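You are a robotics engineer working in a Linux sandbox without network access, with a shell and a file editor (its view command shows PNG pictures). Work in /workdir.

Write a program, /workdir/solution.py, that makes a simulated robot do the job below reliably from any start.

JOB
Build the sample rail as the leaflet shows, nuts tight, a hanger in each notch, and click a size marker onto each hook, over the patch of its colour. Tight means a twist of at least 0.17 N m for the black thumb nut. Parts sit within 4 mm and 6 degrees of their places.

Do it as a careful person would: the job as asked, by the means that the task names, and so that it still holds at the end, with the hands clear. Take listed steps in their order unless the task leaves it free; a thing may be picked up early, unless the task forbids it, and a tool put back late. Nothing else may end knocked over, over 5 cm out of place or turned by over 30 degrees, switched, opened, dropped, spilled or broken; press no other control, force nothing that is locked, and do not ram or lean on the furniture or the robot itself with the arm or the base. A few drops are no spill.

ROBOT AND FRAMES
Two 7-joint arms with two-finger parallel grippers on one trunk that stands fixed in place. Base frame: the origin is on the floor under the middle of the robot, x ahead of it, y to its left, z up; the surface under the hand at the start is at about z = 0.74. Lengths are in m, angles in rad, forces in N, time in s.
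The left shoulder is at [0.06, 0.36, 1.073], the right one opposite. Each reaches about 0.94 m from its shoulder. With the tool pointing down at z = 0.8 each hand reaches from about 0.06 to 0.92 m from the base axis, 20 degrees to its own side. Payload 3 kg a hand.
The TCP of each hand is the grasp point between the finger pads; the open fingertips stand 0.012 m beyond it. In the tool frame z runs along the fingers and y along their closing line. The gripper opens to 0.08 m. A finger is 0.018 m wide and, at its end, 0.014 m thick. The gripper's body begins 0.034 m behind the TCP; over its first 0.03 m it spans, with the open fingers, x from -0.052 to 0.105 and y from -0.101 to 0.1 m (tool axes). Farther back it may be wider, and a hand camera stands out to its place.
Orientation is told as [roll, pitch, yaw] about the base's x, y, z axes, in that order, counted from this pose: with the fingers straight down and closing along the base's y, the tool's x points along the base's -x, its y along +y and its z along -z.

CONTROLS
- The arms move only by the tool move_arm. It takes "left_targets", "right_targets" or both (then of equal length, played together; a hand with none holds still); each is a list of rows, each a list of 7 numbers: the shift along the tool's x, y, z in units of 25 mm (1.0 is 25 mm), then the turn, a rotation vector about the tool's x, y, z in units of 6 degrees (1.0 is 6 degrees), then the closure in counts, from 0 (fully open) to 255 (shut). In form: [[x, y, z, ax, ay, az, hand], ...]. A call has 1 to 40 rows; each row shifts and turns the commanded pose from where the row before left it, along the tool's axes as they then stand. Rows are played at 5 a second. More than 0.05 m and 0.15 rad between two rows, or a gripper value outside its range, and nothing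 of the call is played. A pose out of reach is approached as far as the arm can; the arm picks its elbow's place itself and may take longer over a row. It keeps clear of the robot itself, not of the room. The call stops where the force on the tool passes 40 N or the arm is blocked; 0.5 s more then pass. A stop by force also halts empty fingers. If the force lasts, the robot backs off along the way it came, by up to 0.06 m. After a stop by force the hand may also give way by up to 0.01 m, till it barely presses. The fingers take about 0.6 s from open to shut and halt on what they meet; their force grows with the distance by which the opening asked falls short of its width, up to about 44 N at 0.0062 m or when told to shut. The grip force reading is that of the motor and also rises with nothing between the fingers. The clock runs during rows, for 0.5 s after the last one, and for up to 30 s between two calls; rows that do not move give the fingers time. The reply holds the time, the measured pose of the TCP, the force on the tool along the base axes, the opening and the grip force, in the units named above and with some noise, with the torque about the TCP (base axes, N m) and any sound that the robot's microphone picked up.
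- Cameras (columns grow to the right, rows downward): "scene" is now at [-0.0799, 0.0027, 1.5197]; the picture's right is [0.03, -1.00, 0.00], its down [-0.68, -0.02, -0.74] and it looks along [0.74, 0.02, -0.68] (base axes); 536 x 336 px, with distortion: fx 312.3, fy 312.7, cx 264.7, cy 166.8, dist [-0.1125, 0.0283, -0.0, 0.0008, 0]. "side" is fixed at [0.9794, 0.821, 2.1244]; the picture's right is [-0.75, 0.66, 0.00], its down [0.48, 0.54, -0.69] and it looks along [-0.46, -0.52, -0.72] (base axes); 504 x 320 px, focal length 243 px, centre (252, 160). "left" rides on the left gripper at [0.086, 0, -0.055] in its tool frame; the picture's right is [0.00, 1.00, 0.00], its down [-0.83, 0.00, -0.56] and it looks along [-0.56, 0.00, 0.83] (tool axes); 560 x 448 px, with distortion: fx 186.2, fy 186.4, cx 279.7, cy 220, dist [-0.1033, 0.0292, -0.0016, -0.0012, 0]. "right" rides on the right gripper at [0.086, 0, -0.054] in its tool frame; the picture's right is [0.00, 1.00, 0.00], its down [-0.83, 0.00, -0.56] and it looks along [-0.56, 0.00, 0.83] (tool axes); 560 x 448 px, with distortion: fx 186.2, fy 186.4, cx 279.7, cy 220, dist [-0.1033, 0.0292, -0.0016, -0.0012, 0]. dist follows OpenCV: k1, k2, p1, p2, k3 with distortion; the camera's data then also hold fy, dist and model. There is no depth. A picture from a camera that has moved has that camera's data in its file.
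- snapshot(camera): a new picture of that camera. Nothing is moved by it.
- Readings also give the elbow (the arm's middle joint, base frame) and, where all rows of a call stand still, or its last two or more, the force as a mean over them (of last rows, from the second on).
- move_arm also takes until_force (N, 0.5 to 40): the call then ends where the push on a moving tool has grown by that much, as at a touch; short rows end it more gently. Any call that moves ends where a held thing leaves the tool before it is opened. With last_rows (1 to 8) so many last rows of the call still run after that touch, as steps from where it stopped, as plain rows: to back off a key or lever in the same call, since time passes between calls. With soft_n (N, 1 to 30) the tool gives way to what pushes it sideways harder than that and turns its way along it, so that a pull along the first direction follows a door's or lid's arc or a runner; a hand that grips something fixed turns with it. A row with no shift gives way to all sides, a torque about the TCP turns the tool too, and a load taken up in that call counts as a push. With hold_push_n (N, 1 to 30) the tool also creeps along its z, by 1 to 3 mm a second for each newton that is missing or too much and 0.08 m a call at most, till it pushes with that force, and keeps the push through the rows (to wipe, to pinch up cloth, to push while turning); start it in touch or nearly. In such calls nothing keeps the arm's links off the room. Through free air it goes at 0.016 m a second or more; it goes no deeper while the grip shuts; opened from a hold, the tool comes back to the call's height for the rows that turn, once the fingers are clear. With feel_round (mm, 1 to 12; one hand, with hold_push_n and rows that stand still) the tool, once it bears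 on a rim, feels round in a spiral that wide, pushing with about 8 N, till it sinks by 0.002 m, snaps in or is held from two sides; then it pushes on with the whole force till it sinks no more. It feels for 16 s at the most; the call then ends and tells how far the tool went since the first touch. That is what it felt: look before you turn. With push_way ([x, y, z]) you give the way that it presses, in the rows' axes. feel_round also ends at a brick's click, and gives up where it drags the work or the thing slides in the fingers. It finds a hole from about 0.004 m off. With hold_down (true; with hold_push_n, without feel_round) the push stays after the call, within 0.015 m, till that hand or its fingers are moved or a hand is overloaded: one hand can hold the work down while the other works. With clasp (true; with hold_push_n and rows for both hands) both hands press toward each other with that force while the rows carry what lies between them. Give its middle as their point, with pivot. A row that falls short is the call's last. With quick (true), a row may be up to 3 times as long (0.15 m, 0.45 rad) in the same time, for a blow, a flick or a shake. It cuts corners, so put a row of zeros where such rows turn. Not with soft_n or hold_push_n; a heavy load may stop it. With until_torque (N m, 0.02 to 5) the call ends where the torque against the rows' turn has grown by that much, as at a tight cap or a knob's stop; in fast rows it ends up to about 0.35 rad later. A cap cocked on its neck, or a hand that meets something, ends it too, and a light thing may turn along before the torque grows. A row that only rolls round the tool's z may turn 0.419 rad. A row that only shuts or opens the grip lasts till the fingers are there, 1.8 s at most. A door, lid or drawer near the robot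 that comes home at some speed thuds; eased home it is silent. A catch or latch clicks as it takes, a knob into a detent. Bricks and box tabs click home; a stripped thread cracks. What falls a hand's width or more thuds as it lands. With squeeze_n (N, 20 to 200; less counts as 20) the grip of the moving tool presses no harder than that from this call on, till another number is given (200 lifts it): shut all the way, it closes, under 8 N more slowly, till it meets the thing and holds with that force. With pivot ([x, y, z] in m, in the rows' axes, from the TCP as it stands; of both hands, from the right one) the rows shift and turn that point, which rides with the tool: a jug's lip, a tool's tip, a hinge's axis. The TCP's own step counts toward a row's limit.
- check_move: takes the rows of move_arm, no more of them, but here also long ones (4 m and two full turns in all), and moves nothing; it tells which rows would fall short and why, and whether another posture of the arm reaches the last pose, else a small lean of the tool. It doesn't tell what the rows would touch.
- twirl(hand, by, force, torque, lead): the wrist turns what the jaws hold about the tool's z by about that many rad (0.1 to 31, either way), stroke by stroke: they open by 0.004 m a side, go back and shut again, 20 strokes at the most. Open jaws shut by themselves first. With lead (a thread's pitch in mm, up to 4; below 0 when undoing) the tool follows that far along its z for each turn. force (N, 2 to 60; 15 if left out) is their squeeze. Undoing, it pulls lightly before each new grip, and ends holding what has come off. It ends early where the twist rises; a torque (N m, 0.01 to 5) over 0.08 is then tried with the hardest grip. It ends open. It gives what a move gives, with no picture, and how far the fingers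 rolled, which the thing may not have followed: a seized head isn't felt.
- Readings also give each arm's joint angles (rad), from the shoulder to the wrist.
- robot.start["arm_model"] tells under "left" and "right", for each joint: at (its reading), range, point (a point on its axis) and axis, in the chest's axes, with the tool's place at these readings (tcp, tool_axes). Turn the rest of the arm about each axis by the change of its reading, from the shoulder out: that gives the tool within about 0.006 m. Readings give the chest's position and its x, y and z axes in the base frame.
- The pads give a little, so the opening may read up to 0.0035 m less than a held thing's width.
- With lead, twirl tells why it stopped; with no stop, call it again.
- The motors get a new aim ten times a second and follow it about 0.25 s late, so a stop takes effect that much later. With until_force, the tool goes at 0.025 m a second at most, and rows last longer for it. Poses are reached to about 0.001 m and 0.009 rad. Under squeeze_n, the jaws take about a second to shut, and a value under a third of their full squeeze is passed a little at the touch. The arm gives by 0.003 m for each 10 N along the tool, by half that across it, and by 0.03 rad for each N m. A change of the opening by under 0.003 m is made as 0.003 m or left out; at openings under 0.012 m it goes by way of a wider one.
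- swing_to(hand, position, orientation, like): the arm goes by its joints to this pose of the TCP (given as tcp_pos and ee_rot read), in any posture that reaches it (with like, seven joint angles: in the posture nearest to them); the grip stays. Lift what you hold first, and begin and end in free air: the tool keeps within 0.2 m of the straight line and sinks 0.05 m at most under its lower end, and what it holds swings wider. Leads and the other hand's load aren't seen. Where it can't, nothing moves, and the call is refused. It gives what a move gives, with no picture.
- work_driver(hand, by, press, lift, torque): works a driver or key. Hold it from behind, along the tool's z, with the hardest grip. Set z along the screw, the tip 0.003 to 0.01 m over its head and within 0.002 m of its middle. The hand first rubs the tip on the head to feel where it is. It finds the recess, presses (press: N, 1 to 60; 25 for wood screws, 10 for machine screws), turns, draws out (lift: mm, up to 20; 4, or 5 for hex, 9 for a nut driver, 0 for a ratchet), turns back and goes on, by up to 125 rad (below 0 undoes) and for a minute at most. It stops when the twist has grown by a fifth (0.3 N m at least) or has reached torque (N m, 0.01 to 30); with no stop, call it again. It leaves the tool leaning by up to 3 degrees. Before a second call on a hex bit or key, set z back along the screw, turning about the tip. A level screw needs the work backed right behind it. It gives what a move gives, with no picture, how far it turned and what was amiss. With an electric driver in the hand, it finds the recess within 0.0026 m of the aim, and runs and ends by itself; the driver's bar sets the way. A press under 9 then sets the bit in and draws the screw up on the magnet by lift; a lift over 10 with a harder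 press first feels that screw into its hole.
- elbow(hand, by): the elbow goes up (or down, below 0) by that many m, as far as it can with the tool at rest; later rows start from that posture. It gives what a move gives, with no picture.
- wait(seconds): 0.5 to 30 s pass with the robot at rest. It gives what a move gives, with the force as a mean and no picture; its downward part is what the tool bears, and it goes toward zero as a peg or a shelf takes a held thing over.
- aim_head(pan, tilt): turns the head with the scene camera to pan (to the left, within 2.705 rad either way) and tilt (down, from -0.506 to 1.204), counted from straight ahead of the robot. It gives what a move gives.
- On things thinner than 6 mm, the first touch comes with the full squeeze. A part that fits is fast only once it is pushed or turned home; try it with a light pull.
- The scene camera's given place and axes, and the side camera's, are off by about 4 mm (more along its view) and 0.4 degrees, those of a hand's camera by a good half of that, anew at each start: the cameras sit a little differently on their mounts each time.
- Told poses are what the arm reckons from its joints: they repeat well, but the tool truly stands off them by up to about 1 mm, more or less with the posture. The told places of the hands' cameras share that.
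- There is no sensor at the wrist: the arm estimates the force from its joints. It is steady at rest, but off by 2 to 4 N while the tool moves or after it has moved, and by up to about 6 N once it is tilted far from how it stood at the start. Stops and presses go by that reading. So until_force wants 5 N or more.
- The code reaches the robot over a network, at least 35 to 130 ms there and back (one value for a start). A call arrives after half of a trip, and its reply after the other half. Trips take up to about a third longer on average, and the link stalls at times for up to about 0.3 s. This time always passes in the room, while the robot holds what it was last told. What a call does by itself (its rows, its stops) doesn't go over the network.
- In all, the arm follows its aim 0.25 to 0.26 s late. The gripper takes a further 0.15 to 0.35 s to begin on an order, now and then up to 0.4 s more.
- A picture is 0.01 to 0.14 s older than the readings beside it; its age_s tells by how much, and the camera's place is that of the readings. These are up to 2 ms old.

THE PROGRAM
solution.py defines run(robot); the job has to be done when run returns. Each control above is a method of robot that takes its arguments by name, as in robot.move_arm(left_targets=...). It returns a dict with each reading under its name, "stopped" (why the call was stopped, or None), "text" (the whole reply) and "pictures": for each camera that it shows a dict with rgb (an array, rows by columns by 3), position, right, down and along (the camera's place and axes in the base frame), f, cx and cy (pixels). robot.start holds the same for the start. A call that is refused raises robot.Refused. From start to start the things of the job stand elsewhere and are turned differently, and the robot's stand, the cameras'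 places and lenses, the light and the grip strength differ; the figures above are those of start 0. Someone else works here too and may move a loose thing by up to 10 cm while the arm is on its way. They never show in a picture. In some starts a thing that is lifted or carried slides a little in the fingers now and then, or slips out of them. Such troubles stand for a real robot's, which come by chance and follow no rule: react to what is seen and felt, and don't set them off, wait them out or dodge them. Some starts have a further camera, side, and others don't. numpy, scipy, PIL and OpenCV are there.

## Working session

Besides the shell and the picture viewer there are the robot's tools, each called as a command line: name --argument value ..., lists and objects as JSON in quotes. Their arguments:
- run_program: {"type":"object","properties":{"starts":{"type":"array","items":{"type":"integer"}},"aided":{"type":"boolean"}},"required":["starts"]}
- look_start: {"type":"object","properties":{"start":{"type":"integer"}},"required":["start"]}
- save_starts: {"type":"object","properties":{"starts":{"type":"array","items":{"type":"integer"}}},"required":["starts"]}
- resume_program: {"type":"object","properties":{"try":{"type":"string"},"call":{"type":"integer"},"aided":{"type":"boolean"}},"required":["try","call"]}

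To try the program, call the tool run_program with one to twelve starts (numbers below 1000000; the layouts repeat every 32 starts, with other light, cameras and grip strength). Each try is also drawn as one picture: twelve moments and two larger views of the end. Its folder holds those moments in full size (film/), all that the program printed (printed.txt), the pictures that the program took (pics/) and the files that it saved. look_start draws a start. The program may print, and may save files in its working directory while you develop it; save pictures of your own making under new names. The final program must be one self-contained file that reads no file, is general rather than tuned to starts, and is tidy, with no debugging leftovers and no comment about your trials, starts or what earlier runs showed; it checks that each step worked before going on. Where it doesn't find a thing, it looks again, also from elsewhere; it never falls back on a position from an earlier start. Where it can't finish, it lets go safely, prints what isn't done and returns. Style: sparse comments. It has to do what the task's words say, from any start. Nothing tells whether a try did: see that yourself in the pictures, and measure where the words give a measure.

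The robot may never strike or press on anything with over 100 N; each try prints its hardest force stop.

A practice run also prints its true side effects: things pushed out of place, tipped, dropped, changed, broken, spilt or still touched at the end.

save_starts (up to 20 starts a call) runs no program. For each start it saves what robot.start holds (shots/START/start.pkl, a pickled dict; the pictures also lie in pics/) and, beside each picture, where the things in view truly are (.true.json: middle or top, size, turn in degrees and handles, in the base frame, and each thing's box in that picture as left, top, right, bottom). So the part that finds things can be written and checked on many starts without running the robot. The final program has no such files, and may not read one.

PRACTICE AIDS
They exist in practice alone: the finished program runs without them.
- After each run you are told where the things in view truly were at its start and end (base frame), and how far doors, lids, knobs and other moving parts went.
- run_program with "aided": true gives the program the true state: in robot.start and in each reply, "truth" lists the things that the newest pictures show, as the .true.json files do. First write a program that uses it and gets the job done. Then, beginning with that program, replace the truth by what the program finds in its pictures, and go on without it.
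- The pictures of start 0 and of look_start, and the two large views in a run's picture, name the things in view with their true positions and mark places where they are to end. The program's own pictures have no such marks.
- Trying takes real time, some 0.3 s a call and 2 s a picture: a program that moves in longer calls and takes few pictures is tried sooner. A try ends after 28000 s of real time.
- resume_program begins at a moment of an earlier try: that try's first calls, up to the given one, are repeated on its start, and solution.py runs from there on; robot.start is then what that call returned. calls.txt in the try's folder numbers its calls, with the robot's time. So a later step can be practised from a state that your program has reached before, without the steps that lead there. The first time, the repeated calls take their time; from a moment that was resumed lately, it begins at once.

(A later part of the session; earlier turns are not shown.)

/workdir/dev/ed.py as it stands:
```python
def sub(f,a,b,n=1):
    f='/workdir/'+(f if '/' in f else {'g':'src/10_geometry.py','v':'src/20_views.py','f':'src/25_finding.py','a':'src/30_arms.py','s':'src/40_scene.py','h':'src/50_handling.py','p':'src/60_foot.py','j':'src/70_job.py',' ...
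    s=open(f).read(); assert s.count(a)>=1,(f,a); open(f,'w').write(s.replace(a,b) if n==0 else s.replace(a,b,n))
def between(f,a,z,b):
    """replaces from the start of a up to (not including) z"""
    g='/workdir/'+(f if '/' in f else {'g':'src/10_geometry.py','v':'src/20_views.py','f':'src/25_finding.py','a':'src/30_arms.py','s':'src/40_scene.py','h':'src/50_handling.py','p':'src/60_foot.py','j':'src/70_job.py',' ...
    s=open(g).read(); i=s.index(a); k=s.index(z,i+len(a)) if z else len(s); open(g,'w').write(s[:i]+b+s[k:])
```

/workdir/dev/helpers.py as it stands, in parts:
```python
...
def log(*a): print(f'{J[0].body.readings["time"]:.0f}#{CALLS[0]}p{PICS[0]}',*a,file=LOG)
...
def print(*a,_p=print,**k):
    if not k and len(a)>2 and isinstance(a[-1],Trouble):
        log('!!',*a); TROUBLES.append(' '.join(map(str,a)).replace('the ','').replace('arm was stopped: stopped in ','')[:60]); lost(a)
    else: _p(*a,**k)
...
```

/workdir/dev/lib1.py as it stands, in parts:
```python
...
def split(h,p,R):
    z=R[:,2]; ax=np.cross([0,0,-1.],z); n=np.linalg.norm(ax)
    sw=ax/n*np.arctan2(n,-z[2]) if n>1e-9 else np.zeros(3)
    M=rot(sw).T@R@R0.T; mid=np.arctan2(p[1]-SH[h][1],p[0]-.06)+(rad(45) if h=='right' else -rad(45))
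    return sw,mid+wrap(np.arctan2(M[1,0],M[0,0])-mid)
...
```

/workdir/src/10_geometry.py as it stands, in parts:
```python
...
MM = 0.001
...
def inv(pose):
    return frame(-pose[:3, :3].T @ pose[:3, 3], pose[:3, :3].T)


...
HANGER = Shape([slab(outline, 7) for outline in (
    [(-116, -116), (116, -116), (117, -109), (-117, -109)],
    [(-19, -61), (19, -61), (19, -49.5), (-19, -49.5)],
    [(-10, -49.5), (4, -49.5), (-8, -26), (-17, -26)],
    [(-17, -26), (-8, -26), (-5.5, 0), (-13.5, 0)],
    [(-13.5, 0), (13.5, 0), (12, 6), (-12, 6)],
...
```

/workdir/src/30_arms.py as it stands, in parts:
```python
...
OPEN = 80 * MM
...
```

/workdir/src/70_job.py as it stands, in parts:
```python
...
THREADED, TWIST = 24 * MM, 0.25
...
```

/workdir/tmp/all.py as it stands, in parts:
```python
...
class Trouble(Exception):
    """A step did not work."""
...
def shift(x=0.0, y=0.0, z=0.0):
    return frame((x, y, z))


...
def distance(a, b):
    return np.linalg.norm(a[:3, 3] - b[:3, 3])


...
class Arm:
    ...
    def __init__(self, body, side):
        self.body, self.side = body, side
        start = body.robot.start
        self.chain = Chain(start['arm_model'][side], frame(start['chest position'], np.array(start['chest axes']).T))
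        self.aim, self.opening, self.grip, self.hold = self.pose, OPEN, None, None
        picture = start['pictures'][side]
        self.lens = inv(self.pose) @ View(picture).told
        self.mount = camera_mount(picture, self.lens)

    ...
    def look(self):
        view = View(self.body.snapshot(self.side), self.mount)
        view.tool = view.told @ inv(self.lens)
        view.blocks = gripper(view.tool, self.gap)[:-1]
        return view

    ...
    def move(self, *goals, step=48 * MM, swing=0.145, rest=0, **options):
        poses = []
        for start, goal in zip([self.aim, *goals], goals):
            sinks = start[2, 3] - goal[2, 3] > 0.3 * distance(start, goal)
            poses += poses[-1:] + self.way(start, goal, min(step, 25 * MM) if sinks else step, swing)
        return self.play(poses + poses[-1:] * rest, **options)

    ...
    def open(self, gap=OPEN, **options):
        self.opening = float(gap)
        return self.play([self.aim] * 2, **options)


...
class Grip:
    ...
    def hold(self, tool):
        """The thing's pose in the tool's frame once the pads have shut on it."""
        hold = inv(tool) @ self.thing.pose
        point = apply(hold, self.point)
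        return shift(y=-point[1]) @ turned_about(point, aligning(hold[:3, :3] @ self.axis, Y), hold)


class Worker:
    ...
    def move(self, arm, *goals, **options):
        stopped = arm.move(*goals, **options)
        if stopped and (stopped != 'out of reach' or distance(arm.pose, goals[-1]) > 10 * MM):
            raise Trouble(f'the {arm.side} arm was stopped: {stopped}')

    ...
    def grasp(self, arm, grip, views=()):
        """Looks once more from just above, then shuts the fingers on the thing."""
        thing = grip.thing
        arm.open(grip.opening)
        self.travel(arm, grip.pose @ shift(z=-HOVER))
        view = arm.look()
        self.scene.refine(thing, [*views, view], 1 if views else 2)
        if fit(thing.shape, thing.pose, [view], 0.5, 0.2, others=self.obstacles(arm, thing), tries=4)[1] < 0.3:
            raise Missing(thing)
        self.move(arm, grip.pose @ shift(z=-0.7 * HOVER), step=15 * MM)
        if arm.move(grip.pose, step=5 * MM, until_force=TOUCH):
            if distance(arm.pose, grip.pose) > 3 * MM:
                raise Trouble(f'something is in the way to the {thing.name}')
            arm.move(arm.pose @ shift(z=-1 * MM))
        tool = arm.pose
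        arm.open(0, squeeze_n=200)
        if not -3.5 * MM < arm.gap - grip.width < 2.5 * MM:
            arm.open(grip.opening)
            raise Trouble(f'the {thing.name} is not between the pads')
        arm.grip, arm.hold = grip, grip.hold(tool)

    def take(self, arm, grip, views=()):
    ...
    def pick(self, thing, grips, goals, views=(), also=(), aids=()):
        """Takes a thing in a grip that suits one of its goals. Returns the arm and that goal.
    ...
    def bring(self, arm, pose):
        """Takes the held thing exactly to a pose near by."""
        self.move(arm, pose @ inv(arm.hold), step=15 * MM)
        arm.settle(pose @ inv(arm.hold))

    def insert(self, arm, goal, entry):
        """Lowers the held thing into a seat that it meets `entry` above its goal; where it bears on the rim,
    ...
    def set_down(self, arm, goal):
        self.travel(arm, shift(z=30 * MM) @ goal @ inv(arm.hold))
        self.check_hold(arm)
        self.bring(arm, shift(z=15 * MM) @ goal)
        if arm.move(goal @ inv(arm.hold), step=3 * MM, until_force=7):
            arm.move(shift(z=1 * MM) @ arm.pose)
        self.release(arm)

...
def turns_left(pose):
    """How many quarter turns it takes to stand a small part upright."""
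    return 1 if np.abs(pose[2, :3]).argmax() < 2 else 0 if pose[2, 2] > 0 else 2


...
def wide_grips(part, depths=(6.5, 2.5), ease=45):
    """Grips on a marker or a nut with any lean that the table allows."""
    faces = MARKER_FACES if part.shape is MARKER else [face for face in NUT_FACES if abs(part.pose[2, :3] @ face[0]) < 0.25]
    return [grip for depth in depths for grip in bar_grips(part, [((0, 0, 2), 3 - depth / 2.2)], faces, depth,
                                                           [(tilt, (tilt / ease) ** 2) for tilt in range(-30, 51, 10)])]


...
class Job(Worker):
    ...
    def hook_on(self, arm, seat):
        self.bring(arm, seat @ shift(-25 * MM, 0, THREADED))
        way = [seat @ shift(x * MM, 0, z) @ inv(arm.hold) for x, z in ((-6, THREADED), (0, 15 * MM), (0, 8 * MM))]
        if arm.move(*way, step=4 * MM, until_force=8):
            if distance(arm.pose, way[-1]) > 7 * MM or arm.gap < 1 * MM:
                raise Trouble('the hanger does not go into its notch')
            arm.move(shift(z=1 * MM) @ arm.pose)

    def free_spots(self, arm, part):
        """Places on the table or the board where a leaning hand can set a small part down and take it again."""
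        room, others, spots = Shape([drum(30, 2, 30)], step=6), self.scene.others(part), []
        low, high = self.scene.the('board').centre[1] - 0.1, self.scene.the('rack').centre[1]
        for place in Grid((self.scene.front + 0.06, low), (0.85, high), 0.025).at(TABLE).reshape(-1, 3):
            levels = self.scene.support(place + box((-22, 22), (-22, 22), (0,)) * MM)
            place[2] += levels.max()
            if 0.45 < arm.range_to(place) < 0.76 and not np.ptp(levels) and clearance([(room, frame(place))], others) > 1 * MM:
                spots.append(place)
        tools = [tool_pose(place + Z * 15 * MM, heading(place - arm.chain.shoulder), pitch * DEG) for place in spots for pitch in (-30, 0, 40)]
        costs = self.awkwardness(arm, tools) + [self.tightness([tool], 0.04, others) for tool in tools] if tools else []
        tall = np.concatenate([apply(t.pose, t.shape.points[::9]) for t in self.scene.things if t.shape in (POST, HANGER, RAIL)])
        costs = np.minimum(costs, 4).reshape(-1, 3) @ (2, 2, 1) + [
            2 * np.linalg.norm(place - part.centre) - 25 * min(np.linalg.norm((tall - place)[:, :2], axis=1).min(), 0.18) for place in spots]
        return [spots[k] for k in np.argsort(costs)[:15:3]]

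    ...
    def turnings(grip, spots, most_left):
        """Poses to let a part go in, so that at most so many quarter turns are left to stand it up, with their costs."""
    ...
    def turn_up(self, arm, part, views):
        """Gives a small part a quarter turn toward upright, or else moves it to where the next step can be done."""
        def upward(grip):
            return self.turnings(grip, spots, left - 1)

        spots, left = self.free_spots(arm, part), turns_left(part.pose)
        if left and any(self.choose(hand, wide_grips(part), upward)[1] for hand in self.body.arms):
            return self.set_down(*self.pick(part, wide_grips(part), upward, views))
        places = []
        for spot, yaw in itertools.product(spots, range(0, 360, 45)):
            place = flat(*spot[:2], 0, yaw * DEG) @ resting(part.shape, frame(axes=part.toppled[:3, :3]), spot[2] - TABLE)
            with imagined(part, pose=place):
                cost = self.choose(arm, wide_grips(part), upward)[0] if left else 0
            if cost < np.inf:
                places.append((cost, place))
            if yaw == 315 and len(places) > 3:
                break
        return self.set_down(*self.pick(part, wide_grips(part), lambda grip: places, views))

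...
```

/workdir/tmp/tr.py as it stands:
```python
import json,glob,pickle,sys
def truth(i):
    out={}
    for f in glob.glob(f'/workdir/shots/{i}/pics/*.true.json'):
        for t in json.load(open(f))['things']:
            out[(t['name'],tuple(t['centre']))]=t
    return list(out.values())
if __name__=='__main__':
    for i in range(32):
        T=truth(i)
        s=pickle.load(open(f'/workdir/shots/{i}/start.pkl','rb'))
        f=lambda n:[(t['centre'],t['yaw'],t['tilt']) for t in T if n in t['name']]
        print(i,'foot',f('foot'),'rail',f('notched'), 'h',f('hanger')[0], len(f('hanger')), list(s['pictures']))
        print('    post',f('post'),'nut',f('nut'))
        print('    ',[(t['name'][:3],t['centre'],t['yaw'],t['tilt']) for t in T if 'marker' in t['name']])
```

```bash
cd /workdir && cp -r src tmp/src_bak_ctx9 && python - <<'E'
import sys; sys.path.insert(0,'dev')
from ed import *
sub('j',"""        return self.set_down(*self.pick(part, wide_grips(part), lambda grip: places, views))""",
"""        return self.set_down(*self.pick(part, wide_grips(part), nearer, views))""")
sub('j',"""        spots, left = self.free_spots(arm, part), turns_left(part.pose)
""","""        def nearer(grip):
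            return places + [(cost + 8, goal) for cost, goal in self.turnings(grip, spots, 2)]

        spots, left = self.free_spots(arm, part), turns_left(part.pose)
""")
E
cd dev && timeout 500 python dry.py v 25 2>&1 | grep -A12 "marker" | head -60
```

```text
== marker 0
  picked yellow [1. 0. 0.] tilt40 r[734, -409, 786] lean[40, 5] spin-83 -> r[782, -355, 765] lean[-10, -23] spin-23 cpu3.7
  carry top816
  picked yellow [1. 0. 0.] tilt0 r[793, -360, 790] lean[0, 0] spin-23 -> r[782, -355, 766] lean[0, 0] spin-23 cpu5.1
  carry top796
  picked yellow [-0. -0. -1.] tilt0 r[782, -355, 790] lean[0, 0] spin67 -> r[781, -357, 766] lean[0, 0] spin-23 cpu10.3
  carry top796
  picked yellow [1. 0. 0.] tilt40 r[781, -357, 794] lean[37, -16] spin-113 -> r[782, -355, 767] lean[-24, -18] spin-53 cpu1.9
  carry top797
  picked yellow [0. 1. 0.] tilt0 r[789, -364, 788] lean[0, 0] spin37 -> r[641, -91, 944] lean[0, 0] spin-4 cpu0.7
  carry top980
== marker 1
  picked orange [1. 0. 0.] tilt-30 r[928, -373, 791] lean[15, -27] spin14 -> r[782, -355, 766] lean[-24, 6] spin76 cpu0.5
  carry top821
  picked orange [0. 1. 0.] tilt-20 r[779, -366, 793] lean[-5, -19] spin-14 -> r[707, -205, 769] lean[48, 14] spin-74 cpu2.3
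  carry top823
  picked orange [0. 1. 0.] tilt30 r[704, -194, 796] lean[29, 8] spin-74 -> r[781, -353, 771] lean[29, 8] spin-74 cpu3.2
  carry top801
  picked orange [0. 1. 0.] tilt-20 r[781, -353, 795] lean[-19, -6] spin-74 -> r[782, -355, 768] lean[49, -12] spin-104 cpu0.8
  carry top798
  picked orange [-0. -1. -0.] tilt0 r[784, -348, 788] lean[0, 0] spin76 -> r[644, -51, 944] lean[0, 0] spin-4 cpu0.8
  carry top999
== marker 2
  picked red [0. 1. 0.] tilt0 r[836, -355, 788] lean[0, 0] spin-0 -> r[647, -11, 944] lean[0, 0] spin-4 cpu0.8
  carry top999
== marker 3
  picked purple [0. 1. 0.] tilt0 r[674, -355, 788] lean[0, 0] spin0 -> r[649, 29, 944] lean[0, 0] spin-4 cpu0.8
  carry top999
== marker 4
  picked blue [-1. -0. -0.] tilt-30 r[716, -370, 794] lean[7, 29] spin167 -> r[707, -355, 766] lean[-30, -33] spin137 cpu1.3
  carry top796
  picked blue [0. 1. 0.] tilt0 r[716, -363, 788] lean[0, 0] spin47 -> r[652, 69, 944] lean[0, 0] spin-4 cpu0.8
  carry top999
== marker 5
  picked green [-0. -0. -1.] tilt-30 r[903, -324, 794] lean[23, -20] spin49 -> r[807, -332, 769] lean[2, -30] spin4 cpu2.7
  carry top799
  picked green [1. 0. 0.] tilt40 r[807, -332, 794] lean[40, 3] spin-86 -> r[807, -330, 767] lean[-13, -27] spin-26 cpu1.8
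  carry top797
  picked green [0. 1. 0.] tilt0 r[817, -335, 788] lean[0, 0] spin64 -> r[655, 109, 944] lean[0, 0] spin-4 cpu0.8
  carry top999
== review
25 left [] n 1 28 foot [0.65 0.01] 86 top 0.82 t990 cpu161 []
```

```bash
cd /workdir && python - <<'E'
import sys; sys.path.insert(0,'dev')
from ed import *
sub('j',"(cost + 8, goal) for cost, goal in self.turnings","(cost + 40, goal) for cost, goal in self.turnings")
E
for s in 324 328 335 340; do echo "--- $s"; grep -B9 "does not go into its notch" runs/037_start$s/log.txt | cut -c1-230; done; grep -h "hold.*hanger" runs/037*/log.txt | sed 's/.*gap/gap/' | awk '{print}' | cut -c1-170 | python -c "
import sys,re
import numpy as np
R=[]
for l in sys.stdin:
    m=re.findall(r'\[([^\]]*)\]',l)
    try: R.append([float(l[3:].split()[0])]+[float(x) for x in m[-1].split(',')]+[float(x) for x in m[3].split(',')])
    except Exception as e: pass
R=np.array(R); print(len(R)); print(R[np.abs(R[:,1:]).max(1)>2.5])
"
```

```text
--- 324
854#317p78   refine 1 s0.68  nut [620, 111, 928] err[-0.5, -0.2, -0.7] y60.1 t0.9 /y-14 t0
856#318p78 == hanger 0 cpu144 [0.6, -0.1]
870#324p80   refit 2 s0.52  rail [636, -34, 918] err[-0.7, 0.7, 0.0] y96.4 t0.0 /y96 t0
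880#328p81   refine 1 s0.75  hanger [806, 191, 811] err[2.1, 1.3, -0.7] y19.2 t0.1 /y19 t0
885#331p81   grasp gap6.2 33.6 l[806, 192, 875] lean[-4, 9] spin-161
886#332p81   picked [-0. -1. -0.] [0. 0. 0.] tilt-10 -> l[726, -126, 957] lean[4, -40] spin6 cpu1.2
897#335p82   hold [0.71 0.65] gap5.6 d[0.0, 0.0, 0.0][0.0, 0.0, 0.0] hanger [683, -130, 895] err[-4.9, -0.3, 5.1] y-173.6 t0.3 /y-174 t2 | before [-4.9, -0.3, 5.1]
897#335p82   refine 3 s0.49  rail [636, -34, 919] err[-0.5, 0.7, 0.5] y96.3 t0.0 /y96 t0
904#340p82    ["stopped in row 12 (left hand): the force on the tool changed by as much as was asked; the commanded pose now lies on the row's line, as far along as the tool got"] [[-1.9, -0.3, 2.0]]
907#341p82 !! hanger 0 - the hanger does not go into its notch
--- 328
1092#369p87 == hanger 1 cpu192 [0.3, -0.1]
1099#374p89   refit 2 s0.57  rail [667, 47, 918] err[0.4, 0.7, 0.4] y91.9 t0.0 /y92 t0
1107#377p89   elbow {'hand': 'left', 'by': 0.021186445187483027} None
1108#379p90   refine 1 s0.83  hanger [744, 319, 811] err[0.8, -0.1, -0.6] y-6.3 t0.1 /y-6 t0
1113#382p90   grasp gap6.4 36.4 l[744, 319, 873] lean[0, 0] spin-186
1114#383p90   picked [-0. -1. -0.] [0. 0. 0.] tilt0 -> l[749, -10, 956] lean[1, -30] spin2 cpu1.0
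1126#387p91   hold [0.72 0.7 ] gap2.8 d[0.0, 0.0, 0.0][0.0, 0.0, 0.0] hanger [705, -11, 896] err[1.9, -0.2, 9.0] y-177.9 t0.3 /y-178 t1 | before [1.9, -0.2, 9.0]
1126#387p91   refine 3 s0.56  rail [668, 47, 919] err[0.5, 0.7, 0.5] y91.9 t0.0 /y92 t0
1132#392p91    ["stopped in row 10 (left hand): the force on the tool changed by as much as was asked; the commanded pose now lies on the row's line, as far along as the tool got"] [[1.2, -0.6, 0.2]]
1135#393p91 !! hanger 1 - the hanger does not go into its notch
--- 335
1117#447p116 == hanger 0 cpu282 [0.2, 0.3]
1125#451p118   refit 2 s0.49  rail [660, 66, 918] err[-0.1, -0.6, -0.1] y94.1 t0.0 /y94 t0
1133#454p118   elbow {'hand': 'left', 'by': 0.038921694446999444} None
1134#456p119   refine 1 s0.71  hanger [812, 306, 812] err[-0.3, -0.4, -0.1] y-0.4 t0.1 /y-1 t0
1138#459p119   grasp gap6.3 35.2 l[812, 305, 874] lean[0, 0] spin-180
1140#460p119   picked [-0. -1. -0.] [0. 0. 0.] tilt0 -> l[747, -28, 956] lean[2, -30] spin4 cpu0.7
1149#463p120   hold [0.67 0.63] gap2.7 d[0.0, 0.0, 0.0][0.0, 0.0, 0.0] hanger [701, -31, 895] err[4.2, 0.0, 10.3] y-175.9 t0.2 /y-176 t5 | before [4.2, 0.0, 10.3]
1149#463p120   refine 3 s0.49  rail [660, 66, 918] err[-0.1, -0.7, -0.2] y94.0 t0.0 /y94 t0
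1155#468p120    ["stopped in row 5 (left hand): the force on the tool changed by as much as was asked; the commanded pose now lies on the row's line, as far along as the tool got"] [[1.1, -0.5, 1.3]]
1158#469p120 !! hanger 0 - the hanger does not go into its notch
--- 340
1210#452p99   refine 1 s0.80  nut [644, 205, 928] err[-1.1, 0.3, -0.7] y60.1 t3.1 /y-26 t0
1212#453p99 == hanger 0 cpu247 [0.6, -0.1]
1223#458p101   refit 2 s0.64  rail [632, 59, 918] err[0.4, -0.4, 0.1] y85.1 t0.0 /y85 t0
1231#461p102   refine 1 s0.84  hanger [731, 343, 812] err[0.6, 0.6, -0.3] y-19.0 t0.0 /y-19 t0
1235#464p102   grasp gap6.4 26.0 l[730, 343, 873] lean[0, 0] spin-199
1236#465p102   picked [-0. -1. -0.] [0. 0. 0.] tilt0 -> l[704, -49, 956] lean[-3, -30] spin-5 cpu1.2
1249#469p103   hold [0.75 0.71] gap6.4 d[0.0, 0.0, 0.0][0.0, 0.0, 0.0] hanger [659, -46, 895] err[-0.4, 0.4, -1.0] y175.1 t0.2 /y175 t0 | before [-0.4, 0.4, -1.0]
1249#469p103   refine 3 s0.63  rail [633, 59, 918] err[0.6, -0.4, -0.1] y85.1 t0.0 /y85 t0
1256#474p103    ["stopped in row 10 (left hand): the force on the tool changed by as much as was asked; the commanded pose now lies on the row's line, as far along as the tool got"] [[-0.4, 0.2, 1.5]]
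1259#475p103 !! hanger 0 - the hanger does not go into its notch
87
[[ 5.6 -4.9 -0.3  5.1 -4.9 -0.3  5.1]
 [ 2.8  5.4  2.1  9.4  5.4  2.1  9.4]
 [ 2.8  1.9 -0.2  9.   1.9 -0.2  9. ]
 [ 2.8 -1.7  0.4  9.  -1.7  0.4  9. ]
 [27.4  2.5 -4.5  2.2  2.4 -1.1  5.4]
 [10.1  1.8  0.1 13.7  1.8  0.1 13.7]
 [10.1  6.1 -1.1 13.4  6.1 -1.1 13.4]
 [ 9.9 -0.   4.2  0.4  2.4  0.2 -1.3]
 [ 5.7  1.4 -0.4  3.2  1.4 -0.4  3.2]
 [ 2.7  4.2  0.  10.3  4.2  0.  10.3]
 [ 2.7 -3.2 -0.9 11.1 -3.2 -0.9 11.1]
 [10.1 -4.4 53.9 16.8 -4.4 53.9 16.8]
 [ 5.7  0.6  2.2  2.2  3.  -0.5 -1.3]
 [ 6.3  3.7  0.7  0.5  3.7  0.7  0.5]
 [ 5.9  3.1  0.6  5.9  3.1  0.6  5.9]
 [10.5 -1.   1.4  4.7  0.5  1.6 -1.7]
 [ 6.3 -3.   0.5 -1.  -3.   0.5 -1. ]
 [ 5.8  0.4 -0.2  6.3  0.4 -0.2  6.3]
 [ 5.7  0.8 -0.7  4.3  0.8 -0.7  4.3]]
```

```bash
cd /workdir && cat > tmp/sl.py <<'E'
import re,glob,numpy as np,sys
kind=sys.argv[1]
R=[]
for f in sorted(glob.glob('runs/0[23]*/log.txt')):
    g=None
    for l in open(f):
        if ' grasp ' in l: g=float(l.split('gap')[1].split()[0]); F=float(l.split('gap')[1].split()[1])
        if ' picked ' in l: tilt=float(l.split('tilt')[1].split()[0])
        if ' hold ' in l and re.search(kind,l) and 'err' in l and g:
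            m=re.findall(r'\[([^\]]*)\]',l); sc=[float(x) for x in m[0].split()]
            R.append([g,F,g-float(l.split('gap')[1].split()[0]),*sc,*[float(x) for x in m[-1].split(',')],*[float(x) for x in m[-2].split(',')],float(l.split(' t')[-1].split()[0]),int(f.split('start')[1].split('/')[0]),int(l.split('p')[1].split()[0])])
R=np.array(R); np.set_printoptions(suppress=True,linewidth=200,precision=2)
if kind=='hanger': R=R[R[:,0]<7.5]
bad=(np.abs(R[:,5:11]).max(1)>2.5)
print(len(R),'gap change of good ones',np.percentile(R[~bad,2],[0,1,5,50,95,99,100]),'z',R[~bad,7].mean(),R[~bad,7].std())
print('gap F dgap s s0 | before | after | tilt start pic')
print(R[bad|(R[:,2]>.35)][np.argsort(R[bad|(R[:,2]>.35)][:,7])])
E
python tmp/sl.py hanger
```

```text
210 gap change of good ones [0.   0.   0.   0.   0.   0.42 0.7 ] z -0.46408839779005523 0.8150401630128127
gap F dgap s s0 | before | after | tilt start pic
[[  6.4   35.4    0.     0.76   0.73   0.5    0.    -2.8    0.5    0.    -2.8    0.   230.   127.  ]
 [  6.1   39.9    0.     0.66   0.66   2.9   -0.5   -2.3    2.9   -0.5   -2.3   44.   250.   318.  ]
 [  6.4   25.9    0.     0.71   0.66  -3.6   -0.5   -1.5   -3.6   -0.5   -1.5    0.   170.   137.  ]
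 [  5.9   36.     0.     0.59   0.41  -1.3    0.7   -1.1    3.1    0.6   -1.1   90.   210.   187.  ]
 [  6.3   29.8    0.     0.78   0.74  -3.     0.5   -1.    -3.     0.5   -1.     0.   339.    73.  ]
 [  6.2   26.3    0.     0.73   0.54   0.    -0.8   -0.2    3.4   -0.8   -0.3   90.   215.   106.  ]
 [  6.4   35.6    0.     0.68   0.63  -3.     0.2    0.2   -3.     0.2    0.2    1.   227.   171.  ]
 [  6.1   35.9    0.     0.67   0.66  -2.8   -0.6    0.3   -2.8   -0.6    0.3    0.   227.   156.  ]
 [  6.5   37.9    0.4    0.8    0.78   1.1    0.6    0.4    1.1    0.6    0.4    0.   203.    78.  ]
 [  6.5   39.1    0.2    0.76   0.74   3.1    1.3    0.4    3.1    1.3    0.4    4.   165.   129.  ]
 [  5.6   40.1    0.     0.6    0.34   0.7    2.3    0.5    3.4    0.5   -1.2   44.   250.   277.  ]
 [  6.3   35.     0.     0.76   0.75   3.7    0.7    0.5    3.7    0.7    0.5    3.   335.   179.  ]
 [  6.5   30.7    0.4    0.72   0.7    2.5    0.4    0.5    2.5    0.4    0.5    2.   345.   107.  ]
 [  6.5   27.4    0.4    0.73   0.7    0.3   -0.3    0.8    0.3   -0.3    0.8    1.   190.    69.  ]
 [  6.5   39.1    0.     0.78   0.75   3.9    1.6    1.     3.9    1.6    1.     5.   165.   134.  ]
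 [  5.7   25.8    0.     0.72   0.3    0.5   -2.9    1.     2.1    0.1   -1.3   46.   215.    79.  ]
 [  5.7   27.9    0.     0.52   0.2    2.3    2.1    1.9    4.    -0.6   -0.8   46.   205.    88.  ]
 [  6.6   26.     0.7    0.67   0.63   6.7   -0.8    2.     6.7   -0.8    2.     7.   170.   176.  ]
 [  6.4   39.7    0.5    0.86   0.81   1.1   -0.8    2.2    1.1   -0.8    2.2    1.   330.   158.  ]
 [  5.7   34.7    0.     0.65   0.45   0.6    2.2    2.2    3.    -0.5   -1.3   46.   335.   172.  ]
 [  6.5   39.3    0.7    0.72   0.67   0.5   -0.1    2.5    0.5   -0.1    2.5    1.   250.   261.  ]
 [  6.2   28.2    0.     0.68   0.63  -0.2    0.2    2.7   -0.2    0.2    2.7    2.   205.    90.  ]
 [  6.6   27.7    0.7    0.75   0.67   0.2    0.8    3.     0.2    0.8    3.     0.   180.    92.  ]
 [  6.    36.     0.3    0.74   0.72   1.4   -0.4    3.2    1.4   -0.4    3.2    1.   328.   142.  ]
 [  6.3   43.1    0.6    0.75   0.71   0.8   -0.7    4.3    0.8   -0.7    4.3    0.   350.   110.  ]
 [  6.5   27.4    0.6    0.61   0.57   3.6   -1.3    4.9    3.6   -1.3    4.9    2.   190.    64.  ]
 [  6.2   33.6    0.6    0.71   0.65  -4.9   -0.3    5.1   -4.9   -0.3    5.1    2.   324.    82.  ]
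 [  6.3   34.9    0.4    0.72   0.67   3.1    0.6    5.9    3.1    0.6    5.9    1.   335.   184.  ]
 [  6.4   26.     0.6    0.83   0.75   0.4   -0.2    6.3    0.4   -0.2    6.3    0.   340.   104.  ]
 [  6.4   36.4    3.6    0.72   0.7    1.9   -0.2    9.     1.9   -0.2    9.     1.   328.    91.  ]
 [  6.4   36.4    3.6    0.77   0.75  -1.7    0.4    9.    -1.7    0.4    9.     1.   328.    92.  ]
 [  6.2   33.6    3.4    0.73   0.71   5.4    2.1    9.4    5.4    2.1    9.4    2.   324.    83.  ]
 [  6.3   35.2    3.6    0.67   0.63   4.2    0.    10.3    4.2    0.    10.3    5.   335.   120.  ]
 [  6.3   35.2    3.6    0.67   0.59  -3.2   -0.9   11.1   -3.2   -0.9   11.1    5.   335.   121.  ]]
```

```bash
cd /workdir && grep -l "13.7\]" runs/037*/log.txt; grep -B9 -A8 "gap10.1 .*13.7\]" runs/037*/log.txt | cut -d- -f2- | cut -c1-210; echo; grep -B9 -A4 "53.9" runs/037_start335/log.txt | cut -c1-210
```

```text
runs/037_start328/log.txt
runs/037_start335/log.txt
1340#510p116   DROP hanger from [754.5, 426.3, 863.8] [0.0, -0.0, -6.3] at [752.3, 239.2, 1068.9] [-17.5, 4.1, 105.3] truth [([724, 226, 768], 100.0, 74)]
1363#526p121 survey 0.548 foot[666, 48, 760] leaf[1048, 9, 870] boar[754, -279, 748] rack[749, 373, 744] pegs[749, 373, 757] hang[759, 462, 813] hang[725, 227, 768] yell[715, -53, 760] oran[583, -376, 755] red[
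1376#527p121 == hanger 4 cpu226 [-0.1, 0.1]
1383#531p123   refit 2 s0.55  rail [668, 47, 917] err[0.7, 0.7, -0.6] y91.8 t0.0 /y92 t0
1393#535p125   refit 2 s0.67  hanger [725, 227, 769] err[0.7, 0.7, 1.0] y99.7 t73.1 /y100 t74
1393#535p125   handover hanger [676.3, 217.6, 783.9] [-73.1, -3.2, 99.7]
1425#538p125   elbow {'hand': 'left', 'by': 0.029412754523670648} None
1426#540p126   refine 3 s0.64  hanger [725, 226, 769] err[0.9, 0.5, 0.8] y99.8 t73.2 /y100 t74
1430#543p126   grasp gap10.1 35.7 l[735, 284, 779] lean[-18, 13] spin-98
99, 1020] err[1.8, 0.1, 13.7] y179.5 t89.9 /y-180 t97 | before [1.8, 0.1, 13.7]
1436#546p127   held out l[564, -81, 1032] lean[-6, -17] spin-20 [618.3, -150.2, 1020.0] [-89.9, 0.3, 179.6] cpu25.0
1442#549p128   refine 1 s0.22  hanger [619, -99, 1020] err[1.7, 0.3, 13.9] y179.6 t89.9 /y-180 t97
1442#549p128 !! hanger 4 - the hanger is not where it should be
1453#553p129   hold [0.17 0.13] gap10.1 d[0.0, 0.0, 0.0][0.0, 0.0, 0.0] hanger [723, 227, 798] err[6.1, -1.1, 13.4] y100.3 t73.0 /y97 t79 | before [6.1, -1.1, 13.4]
1482#573p134 survey 0.548 foot[666, 48, 760] leaf[1048, 9, 870] boar[754, -279, 748] rack[749, 373, 744] pegs[749, 373, 757] hang[760, 462, 812] hang[724, 227, 768] yell[714, -53, 760] oran[583, -376, 755] red[
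1494#574p134 == hanger 4 cpu268 [0.0, 0.1]
1502#578p136   refit 2 s0.55  rail [668, 47, 917] err[0.6, 0.7, -0.8] y91.9 t0.0 /y92 t0
1511#582p138   refit 2 s0.68  hanger [723, 227, 769] err[0.9, 0.8, 0.1] y98.5 t72.6 /y99 t73

1454#564p148    ["stopped in row 8 (left hand): the force on the tool changed by as much as was asked; the commanded pose now lies on the row's line, as far along as the tool got"] [[1.5, -2.0, 0.8]]
1476#579p153 survey 0.547 foot[660, 67, 760] leaf[1033, 46, 870] boar[755, -230, 748] rack[809, 395, 744] pegs[809, 395, 757] hang[811, 341, 812] hang[812, 377, 812] hang[813, 449, 811] hang[810, 412, 811] hang
1507#580p153 == hanger 0 cpu489 [-0.0, -0.0]
1514#584p155   refit 2 s0.50  rail [660, 67, 918] err[0.0, -0.4, -0.1] y94.0 t0.0 /y94 t0
1522#588p157   refit 2 s0.74  hanger [720, 260, 762] err[0.3, 1.1, 1.9] y-2.8 t93.2 /y-3 t96
1522#588p157   handover hanger [718.3, 208.7, 759.0] [93.3, -10.0, -2.8]
1563#591p157   elbow {'hand': 'left', 'by': 0.025225767746737793} None
1564#593p158   refine 3 s0.67  hanger [721, 260, 761] err[0.6, 1.4, 1.1] y-2.6 t93.7 /y-3 t96
1569#596p158   grasp gap10.5 35.0 l[637, 291, 758] lean[6, -3] spin-202
1578#599p159   hold [0.27 0.11] gap10.1 d[0.0, 0.0, 0.0][0.0, 0.0, 0.0] hanger [620, -150, 969] err[-4.4, 53.9, 16.8] y89.7 t0.3 /y88 t1 | before [-4.4, 53.9, 16.8]
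1578#599p159   held out l[609, -235, 942] lean[-11, -87] spin-117 [619.6, -150.4, 1020.5] [0.0, -0.1, 89.6] cpu30.5
1584#602p160   refine 1 s0.48  hanger [624, -151, 968] err[0.2, 53.0, 16.4] y89.2 t1.5 /y88 t1
1590#606p160 !! hanger 0 - the hanger is not between the pads
1590#606p160 !! SKIP hanger 0
--
1732#651p173   refine 1 s0.75  hanger [619, 183, 1062] err[-2.1, 0.5, -0.5] y0.5 t45.7 /y1 t46
1737#654p173   grasp gap6.3 35.3 r[619, 139, 1104] lean[46, 0] spin181
1742#657p173   picked [-0. -1. -0.] [0. 0. 0.] tilt0 -> r[740, 92, 956] lean[2, -30] spin4 cpu25.7
1751#660p174   hold [0.8 0.8] gap6.3 d[0.0, 0.0, 0.0][0.0, 0.0, 0.0] hanger [700, 9, 896] err[0.8, -0.4, 0.6] y-176.5 t0.2 /y-176 t0 | before [0.8, -0.4, 0.6]
1751#660p174   refine 3 s0.58  rail [661, 67, 918] err[0.4, -0.5, -0.0] y93.5 t0.0 /y93 t0
1759#667p175   refine 1 s0.81  hanger [665, 7, 872] err[0.1, -0.0, -0.5] y-169.4 t0.5 /y-169 t0
1760#668p175 == hanger 2 cpu589 [0.2, -0.6]
1769#671p175   swing right [0.047, -0.445, -0.361, 2.475, -0.171, 1.087, -0.208]
1774#674p176   swing right [0.047, -0.445, -0.361, 2.475, -0.171, 1.087, -0.208]
1778#676p176   elbow {'hand': 'left', 'by': 0.017287556453994934} None
1778#678p177   refit 2 s0.52  rail [661, 66, 918] err[0.3, -0.6, 0.3] y93.5 t0.0 /y93 t0
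1782#680p177   swing right [0.047, -0.445, -0.363, 2.475, -0.171, 1.087, -0.208]
1787#682p177   elbow {'hand': 'left', 'by': 0.022321373786055476} None
1788#684p178   refine 1 s0.74  hanger [811, 342, 812] err[-1.6, -0.4, -0.3] y-0.6 t0.1 /y-1 t0
--
2324#908p241   picked [-0. -1. -0.] [0. 0. 0.] tilt0 -> r[666, 7, 945] lean[0, 0] spin11 cpu0.9
2327#910p242   hold [0.77 0.7 ] gap15.3 d[0.0, 0.0, 0.0][0.0, 0.0, 0.0] orange [666, 7, 974] err[-0.6, 0.1, 0.3] y-169.1 t0.3 /y11 t0 | before [-0.6, 0.1, 0.3]
2327#910p242   refine 3 s0.73  hanger [665, 7, 872] err[0.3, 0.2, -0.5] y-169.2 t0.6 /y-169 t0
2333#915p242    ["stopped in row 9 (right hand): the force on the tool changed by as much as was asked; the commanded pose now lies on the row's line, as far along as the tool got"] [[-0.7, 0.9, 0.7]]
2333#915p242   insert [0. 0.] [0.7 0.2 2.1] [-0.7  0.9  0.7] [-0.2  -0.18  0.15]
2338#920p242    ['heard: snap'] [[-2.5, -0.5, 18.1]]
2340#921p242   press 19 [-0.4 -0.   1. ] [-1.3 -0.4  2.3] heard: snap
2344#925p243   refine 1 s0.78 c0.8 orange [666, 7, 939] err[1.4, 0.2, -1.3] y-168.6 t3.4 /y11 t0
2345#926p243 == marker 2 cpu790 [-0.2, -0.2]
2353#930p245   refit 2 s0.71 c1.0 red [835, -305, 758] err[-0.7, -0.3, 0.0] y-179.6 t0.0 /y0 t0
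2353#930p245   refit 2 s0.82 c1.7 yellow [781, -306, 758] err[-0.9, -0.5, 0.0] y-179.7 t0.0 /y0 t0
2353#930p245   refit 2 s0.71 c0.2 green [882.2, -311.2, 756.0] y26.6 t90.0
2363#934p247   refit 2 s0.78  hanger [663, 47, 871] err[-0.0, -0.2, -0.5] y-176.4 t0.3 /y-177 t0
2369#937p248   refine 3 s0.75 c1.0 red [835, -305, 758] err[-0.8, -0.3, 0.0] y-179.8 t0.0 /y0 t0
2374#940p248   grasp gap15.3 35.0 r[835, -305, 764] lean[0, 0] spin0
2375#941p248   picked [-0. -1. -0.] [0. 0. 0.] tilt0 -> r[663, 47, 945] lean[0, 0] spin4 cpu0.7
```

```bash
cd /workdir && python - <<'E'
import sys; sys.path.insert(0,'dev')
from ed import *
between('j',"        way = [seat @ shift(x * MM, 0, z) @ inv(arm.hold) for x, z in ((-6, THREADED)","    def free_spots","""        for x, z, allowance in ((-6 * MM, THREADED, 3 * MM), (0, 15 * MM, 4 * MM), (0, 8 * MM, 10 * MM)):
            tool = seat @ shift(x, 0, z) @ inv(arm.hold)
            if arm.move(tool, step=4 * MM, until_force=8):
                if distance(arm.pose, tool) > allowance or arm.gap < 1 * MM:
                    raise Trouble('the hanger does not go into its notch')
                arm.move(shift(z=1 * MM) @ arm.pose)

""")
sub('h',"""        view = arm.look()
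        known = view.tool @ arm.hold
""","""        if thing.shape is HANGER and not arm.grip.point.any() and arm.held_gap - arm.gap > 0.2 * MM:
            # The camera sees a hook edge-on, but the pads close in as its thin top slides down between them.
            arm.hold, arm.held_gap = arm.hold @ shift(z=-2.2 * MM - 2.1 * (arm.held_gap - arm.gap)), arm.gap
        view = arm.look()
        known = view.tool @ arm.hold
""")
sub('h',"        arm.grip, arm.hold = grip, grip.hold(tool)\n","        arm.grip, arm.hold, arm.held_gap = grip, grip.hold(tool), arm.gap\n")
sub('a',"        self.aim, self.opening, self.grip, self.hold = self.pose, OPEN, None, None\n","        self.aim, self.opening, self.grip, self.hold, self.held_gap = self.pose, OPEN, None, None, None\n")
sub('h',"""        self.bring(arm, shift(z=15 * MM) @ goal)
        if arm.move(goal @ inv(arm.hold), step=3 * MM, until_force=7):
""","""        self.bring(arm, shift(z=30 * MM) @ goal)
        if arm.move(goal @ inv(arm.hold), step=3 * MM, until_force=7):
""")
E
python tmp/sl.py "yellow|orange|red|purple|blue|green"; python tmp/sl.py nut;  python tmp/sl.py post;  python tmp/sl.py rail; grep -h "the force on the tool changed" runs/037*/log.txt | wc -l
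```

```text
442 gap change of good ones [0.  0.  0.  0.  0.2 0.3 0.4] z 0.14441489361702126 0.7575300557140259
gap F dgap s s0 | before | after | tilt start pic
[[ 15.5   30.2    0.     0.32   0.33  -7.4    1.    -2.2   -7.4    1.    -2.2   94.   339.   142.  ]
 [ 15.5   30.2    0.     0.37   0.33  -7.2    0.9   -2.2   -7.2    0.9   -2.2   94.   339.   141.  ]
 [ 15.5   30.2    0.     0.38   0.37  -7.9    0.7   -1.4   -7.9    0.7   -1.4   93.   339.   145.  ]
 [ 15.5   30.2    0.     0.39   0.3   -7.9    0.3   -1.4   -7.9    0.3   -1.4   93.   339.   146.  ]
 [ 15.5   30.2    0.     0.51   0.36  -7.9    1.1   -1.4   -5.8    0.9   -1.4   93.   339.   147.  ]
 [ 15.5   30.2    0.     0.35   0.33  -8.6    0.2   -1.3   -8.6    0.2   -1.3   93.   339.   144.  ]
 [ 15.5   30.2    0.     0.4    0.38  -8.     1.1   -1.2   -8.     1.1   -1.2   93.   339.   143.  ]
 [ 15.5   30.2    0.     0.48   0.43  -6.8    0.5   -1.2   -6.8    0.5   -1.2   87.   339.   148.  ]
 [ 15.5   30.2    0.     0.39   0.43  -6.4    0.9   -1.    -6.4    0.9   -1.    87.   339.   149.  ]
 [ 15.5   30.2    0.     0.43   0.43  -6.2    0.8   -1.    -6.2    0.8   -1.    87.   339.   150.  ]
 [ 27.6   26.4    0.     0.81   0.78  -0.7   -2.7   -0.9   -0.7   -2.7   -0.9   20.   215.   168.  ]
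 [ 27.4   36.2    0.     0.8    0.64   0.2   -0.7   -0.9    0.8   -1.    -3.5   20.   208.   118.  ]
 [ 27.4   27.2    0.     0.68   0.52   0.3   -0.4   -0.9    0.7   -0.9   -3.3   15.   236.   195.  ]
 [ 27.5   30.1    0.     0.8    0.62  -0.2   -0.2   -0.9    0.2   -0.5   -3.3   20.   339.   187.  ]
 [ 15.5   30.2    0.     0.45   0.42  -6.7    0.5   -0.7   -6.7    0.5   -0.7   87.   339.   151.  ]
 [ 15.5   30.2    0.     0.32   0.33  -3.4    5.3   -0.7   -3.4    5.3   -0.7   85.   339.   152.  ]
 [ 27.    44.     0.     0.8    0.57  -0.    -0.8   -0.6   -0.5   -0.6   -2.8    1.   331.   132.  ]
 [ 27.4   35.2    0.     0.78   0.65  -0.    -0.5   -0.6    0.5   -0.9   -3.2   20.   208.   165.  ]
 [ 27.4   30.9    0.     0.75   0.6   -0.2    0.8   -0.4    0.8    0.    -3.    15.   182.   157.  ]
 [ 19.2   37.     0.     0.48   0.43   3.3   -0.7   -0.4    3.3   -0.7   -0.4   91.   342.   188.  ]
 [ 18.9   39.8    0.     0.46   0.36  -0.5   -1.7   -0.4   -2.4   -2.6    2.6   91.   347.   108.  ]
 [ 27.4   36.     0.     0.76   0.64  -0.    -1.2   -0.3    0.1   -1.3   -3.3   15.   328.   260.  ]
 [ 27.3   43.3    0.     0.73   0.59  -0.1    0.4   -0.3    0.3   -0.1   -3.3   15.   350.   167.  ]
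 [ 19.2   27.1    0.     0.48   0.33   0.    -1.3   -0.2   -2.8   -3.     1.8   91.   233.   171.  ]
 [ 27.6   36.4    0.     0.81   0.59  -0.3    0.1   -0.2    1.    -0.2   -3.8   20.   342.   155.  ]
 [ 27.4   40.3    0.     0.78   0.67  -0.5   -0.6   -0.1    0.4   -0.1   -2.8   20.   250.   437.  ]
 [ 27.4   37.4    0.     0.76   0.6    0.4    0.2   -0.1    1.    -0.    -3.1   15.   342.   193.  ]
 [ 27.8   36.     0.     0.84   0.58   1.    -0.5   -0.1    0.5   -0.5   -2.6  115.   208.   160.  ]
 [ 27.7   36.1    0.3    0.78   0.63  -1.3   -3.     0.    -1.1   -1.1   -1.6   23.   328.   190.  ]
 [ 27.6   25.1    0.     0.74   0.58  -0.1    0.7   -0.     0.4    0.3   -3.3   20.   211.   179.  ]
 [ 27.5   27.2    0.     0.7    0.47   0.4   -0.     0.     0.3    0.1   -4.9   20.   233.   176.  ]
 [ 27.3   33.8    0.     0.81   0.62  -0.6   -0.8   -0.    -0.3    0.2   -3.1   15.   324.   159.  ]
 [ 27.5   26.4    0.     0.65   0.49   0.1   -0.5    0.1    0.6   -0.8   -4.1   15.   340.   168.  ]
 [ 18.9   33.4    0.     0.39   0.36   0.3    3.     0.1    0.3    3.     0.1   90.   164.   173.  ]
 [ 27.5   27.1    0.     0.69   0.48  -0.2    0.5    0.2    0.2    0.4   -4.6   15.   233.   152.  ]
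 [ 15.9   36.     0.     0.56   0.53   1.3   -3.6    0.4    1.3   -3.6    0.4   70.   227.   216.  ]
 [ 27.5   38.9    0.     0.76   0.56  -0.9    0.     0.4   -0.3   -0.4   -3.2   15.   165.   169.  ]
 [ 27.4   30.9    0.     0.81   0.56  -0.4   -0.3    0.5    0.1   -0.5   -3.3   20.   182.   169.  ]
 [ 16.2   27.3    0.4    0.77   0.7   -0.2    0.6    0.5   -0.2    0.6    0.5   15.   236.   155.  ]
 [ 27.6   27.1    0.     0.8    0.52   0.2   -0.1    0.6    0.9    0.1   -4.6   20.   252.   140.  ]
 [ 19.4   31.1    0.     0.54   0.46   0.3    2.6    0.8    0.3    2.6    0.8   91.   182.   181.  ]
 [ 15.8   30.6    0.     0.82   0.3    1.5   -1.3    1.2   -0.6   -0.1   -5.    30.   339.   277.  ]
 [ 16.1   35.8    0.     0.63   0.52  -0.5   -0.2    2.3    0.3   -0.6    2.6   20.   208.   143.  ]
 [ 27.8   24.6    0.     0.79   0.16   1.2    0.2    2.6    0.6    0.7   -2.   122.   185.   111.  ]
 [ 15.5   26.9    0.     0.65   0.5   -0.4    0.2    2.6    0.1    0.3    0.     0.   190.   142.  ]
 [ 15.8   27.4    0.     0.45   0.41  -1.2   -0.2    2.7   -1.2   -0.2    2.7   90.   236.   140.  ]
 [ 15.8   27.4    0.     0.43   0.38  -1.8    0.8    2.7   -1.8    0.8    2.7   90.   236.   145.  ]
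 [ 15.8   30.1    0.3    0.5    0.47  -1.4    0.5    2.7   -1.4    0.5    2.7   87.   339.   246.  ]
 [ 27.6   40.2    0.     0.61   0.11   0.8   -0.8    2.8   -1.6    1.3    2.4  126.   330.   264.  ]
 [ 15.6   30.9    0.     0.74   0.57   0.2    0.5    2.8    0.8    0.4    0.2    0.   345.   173.  ]
 [ 15.8   27.4    0.     0.46   0.44  -1.1    0.2    2.8   -1.1    0.2    2.8   89.   236.   138.  ]
 [ 15.8   27.4    0.     0.45   0.44  -1.5   -0.     2.9   -1.5   -0.     2.9   89.   236.   136.  ]
 [ 15.8   27.4    0.     0.45   0.43  -1.    -0.2    3.    -1.    -0.2    3.    88.   236.   135.  ]
 [ 15.8   27.4    0.     0.43   0.43  -1.3    0.3    3.    -1.3    0.3    3.    89.   236.   137.  ]
 [ 27.7   27.     0.     0.61   0.33  -0.8   -1.3    3.    -0.8   -0.9    0.4    1.   190.   109.  ]
 [ 15.8   27.4    0.     0.46   0.44  -1.6   -0.1    3.1   -1.6   -0.1    3.1   89.   236.   134.  ]
 [ 15.5   40.3    0.     0.65   0.45   0.7    0.4    3.1    1.1    0.4    0.7    0.   250.   387.  ]
 [ 27.4   36.2    0.1    0.82   0.59  -0.7   -0.4    3.6   -0.7   -0.2   -0.2   17.   328.   206.  ]
 [ 15.5   29.6    0.     0.79   0.43   0.6   -0.2    3.7    1.1   -0.2   -0.2    0.   339.   174.  ]
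 [ 27.5   27.2    0.     0.72   0.27  -0.9    0.1    3.8   -1.2   -0.5   -1.7  123.   233.   142.  ]
 [ 15.5   30.2    0.     0.32   0.2   -3.3    0.3    4.5   -7.6    0.6   -1.1   91.   339.   140.  ]
 [ 15.8   30.1    0.     0.45   0.34  -2.4    0.3    4.9   -1.2    0.3    3.3   85.   339.   245.  ]
 [ 15.8   27.4    0.     0.41   0.3   -2.7    0.2    5.5   -1.4    0.3    3.8   89.   236.   133.  ]
 [ 15.6   26.     0.     0.29   0.16   2.5   -0.9    6.8    2.5   -0.9    6.8   20.   170.   237.  ]
 [ 15.3   42.5    0.3    0.8    0.46   0.     0.4    7.8   -0.4    0.4    0.2    0.   350.   129.  ]
 [ 15.5   34.2    0.3    0.5    0.35   1.1   -0.1    8.6    1.5   -0.1    7.     0.   253.   150.  ]
 [ 20.2   25.7    0.6    0.32   0.17   7.     1.2    9.     6.6    1.1    6.    90.   170.   232.  ]]
102 gap change of good ones [-0.2  -0.2   0.    0.    0.    0.21  0.8 ] z 0.12705882352941178 0.7205207651486393
gap F dgap s s0 | before | after | tilt start pic
[[ 23.4   39.8    1.1    0.36   0.26  -0.1   -0.3   -9.2   -0.2   -0.7   -7.1    5.   250.   125.  ]
 [ 23.4   39.8    1.1    0.31   0.24  -0.5   -0.6   -8.5   -0.5   -0.6   -8.5    5.   250.   124.  ]
 [ 23.4   39.8    1.1    0.34   0.25  -0.5   -1.1   -8.1   -0.5   -1.1   -8.1    5.   250.   123.  ]
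 [ 23.4   39.8    0.7    0.27   0.25  -0.4   -1.6   -7.2   -0.4   -1.6   -7.2    5.   250.   128.  ]
 [ 23.4   39.8    0.7    0.35   0.32  -0.5   -1.7   -7.    -0.5   -1.7   -7.     6.   250.   126.  ]
 [ 23.4   39.8    0.7    0.31   0.31  -0.2   -1.3   -6.9   -0.2   -1.3   -6.9    6.   250.   127.  ]
 [ 22.5   40.4   -0.2    0.56   0.11  -0.3   -0.7   -2.8   -1.    -1.4    1.4    5.   250.    92.  ]
 [ 22.1   28.8    0.     0.48   0.47  -1.7   -3.    -1.4   -1.7   -3.    -1.4  162.   206.    69.  ]
 [ 22.1   28.8    0.     0.46   0.47  -1.6   -3.4   -1.    -1.6   -3.4   -1.   162.   206.    67.  ]
 [ 22.1   28.8    0.     0.52   0.47  -1.6   -3.    -0.9   -1.6   -3.    -0.9  161.   206.    65.  ]
 [ 22.1   28.8    0.     0.47   0.47  -1.7   -3.5   -0.6   -1.7   -3.5   -0.6  163.   206.    70.  ]
 [ 22.1   28.8    0.     0.48   0.48  -1.4   -2.8   -0.5   -1.4   -2.8   -0.5  163.   206.    66.  ]
 [ 23.2   36.5    0.8    0.73   0.68   0.3   -0.5   -0.4    0.3   -0.5   -0.4    0.   342.    61.  ]
 [ 22.1   28.8    0.     0.51   0.5   -2.    -2.9   -0.4   -2.    -2.9   -0.4  162.   206.    68.  ]
 [ 24.2   26.2    0.     0.5    0.47   0.3   -2.8    0.3    0.3   -2.8    0.3    2.   215.    58.  ]
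 [ 22.4   25.7    0.     0.61   0.32   2.2   -3.5    0.5    0.9   -1.2   -0.9    9.   170.   128.  ]
 [ 24.2   26.2    0.     0.57   0.5   -0.    -2.8    0.5   -0.    -2.8    0.5    1.   215.    59.  ]
 [ 22.1   28.8    0.     0.48   0.26  -0.9   -2.7    2.    -1.3   -3.4   -0.5  166.   206.    64.  ]]
111 gap change of good ones [0.  0.  0.  0.  0.  0.  0.1] z 0.25096153846153846 0.6252684334790343
gap F dgap s s0 | before | after | tilt start pic
[[ 17.6   36.1    0.     0.79   0.55  -0.9   -4.6   -0.8   -1.1    1.1    1.2    4.   210.    46.  ]
 [ 17.7   41.4    0.     0.6    0.48  -0.    -0.4   -0.3    0.1    0.7   -2.7    0.   226.    68.  ]
 [ 17.7   31.6    0.     0.75   0.6    0.3   -3.9    0.4    0.4   -0.2   -0.5    2.   216.    15.  ]
 [ 17.7   36.8    0.     0.77   0.5    1.1   -4.7    0.6    0.6    0.8    0.6    5.   342.    27.  ]
 [ 17.9   30.8    0.     0.77   0.76   0.5    3.     1.     0.5    3.     1.     1.   345.    43.  ]
 [ 17.9   30.8    0.     0.78   0.52  -0.3   -4.4    1.     0.1    3.4    1.6    4.   345.    42.  ]
 [ 17.7   31.9    0.     0.72   0.41  -0.4   -4.1    1.1   -0.3    1.2   -0.4    4.   231.    26.  ]]
47 gap change of good ones [0. 0. 0. 0. 0. 0. 0.] z 0.22954545454545452 0.6408728229583555
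gap F dgap s s0 | before | after | tilt start pic
[[ 17.4   25.7    0.     0.89   0.77  -3.3    1.4   -0.2   -1.6    0.7   -0.3    0.   340.    67.  ]
 [  8.6   33.7    0.     0.67   0.56  -0.5   -0.2    4.7   -0.5   -1.1    1.1    3.   164.    37.  ]
 [ 17.5   41.4    0.     0.72   0.37   0.3    0.7    6.    -1.2    1.     0.8   90.   160.    70.  ]]
156
```

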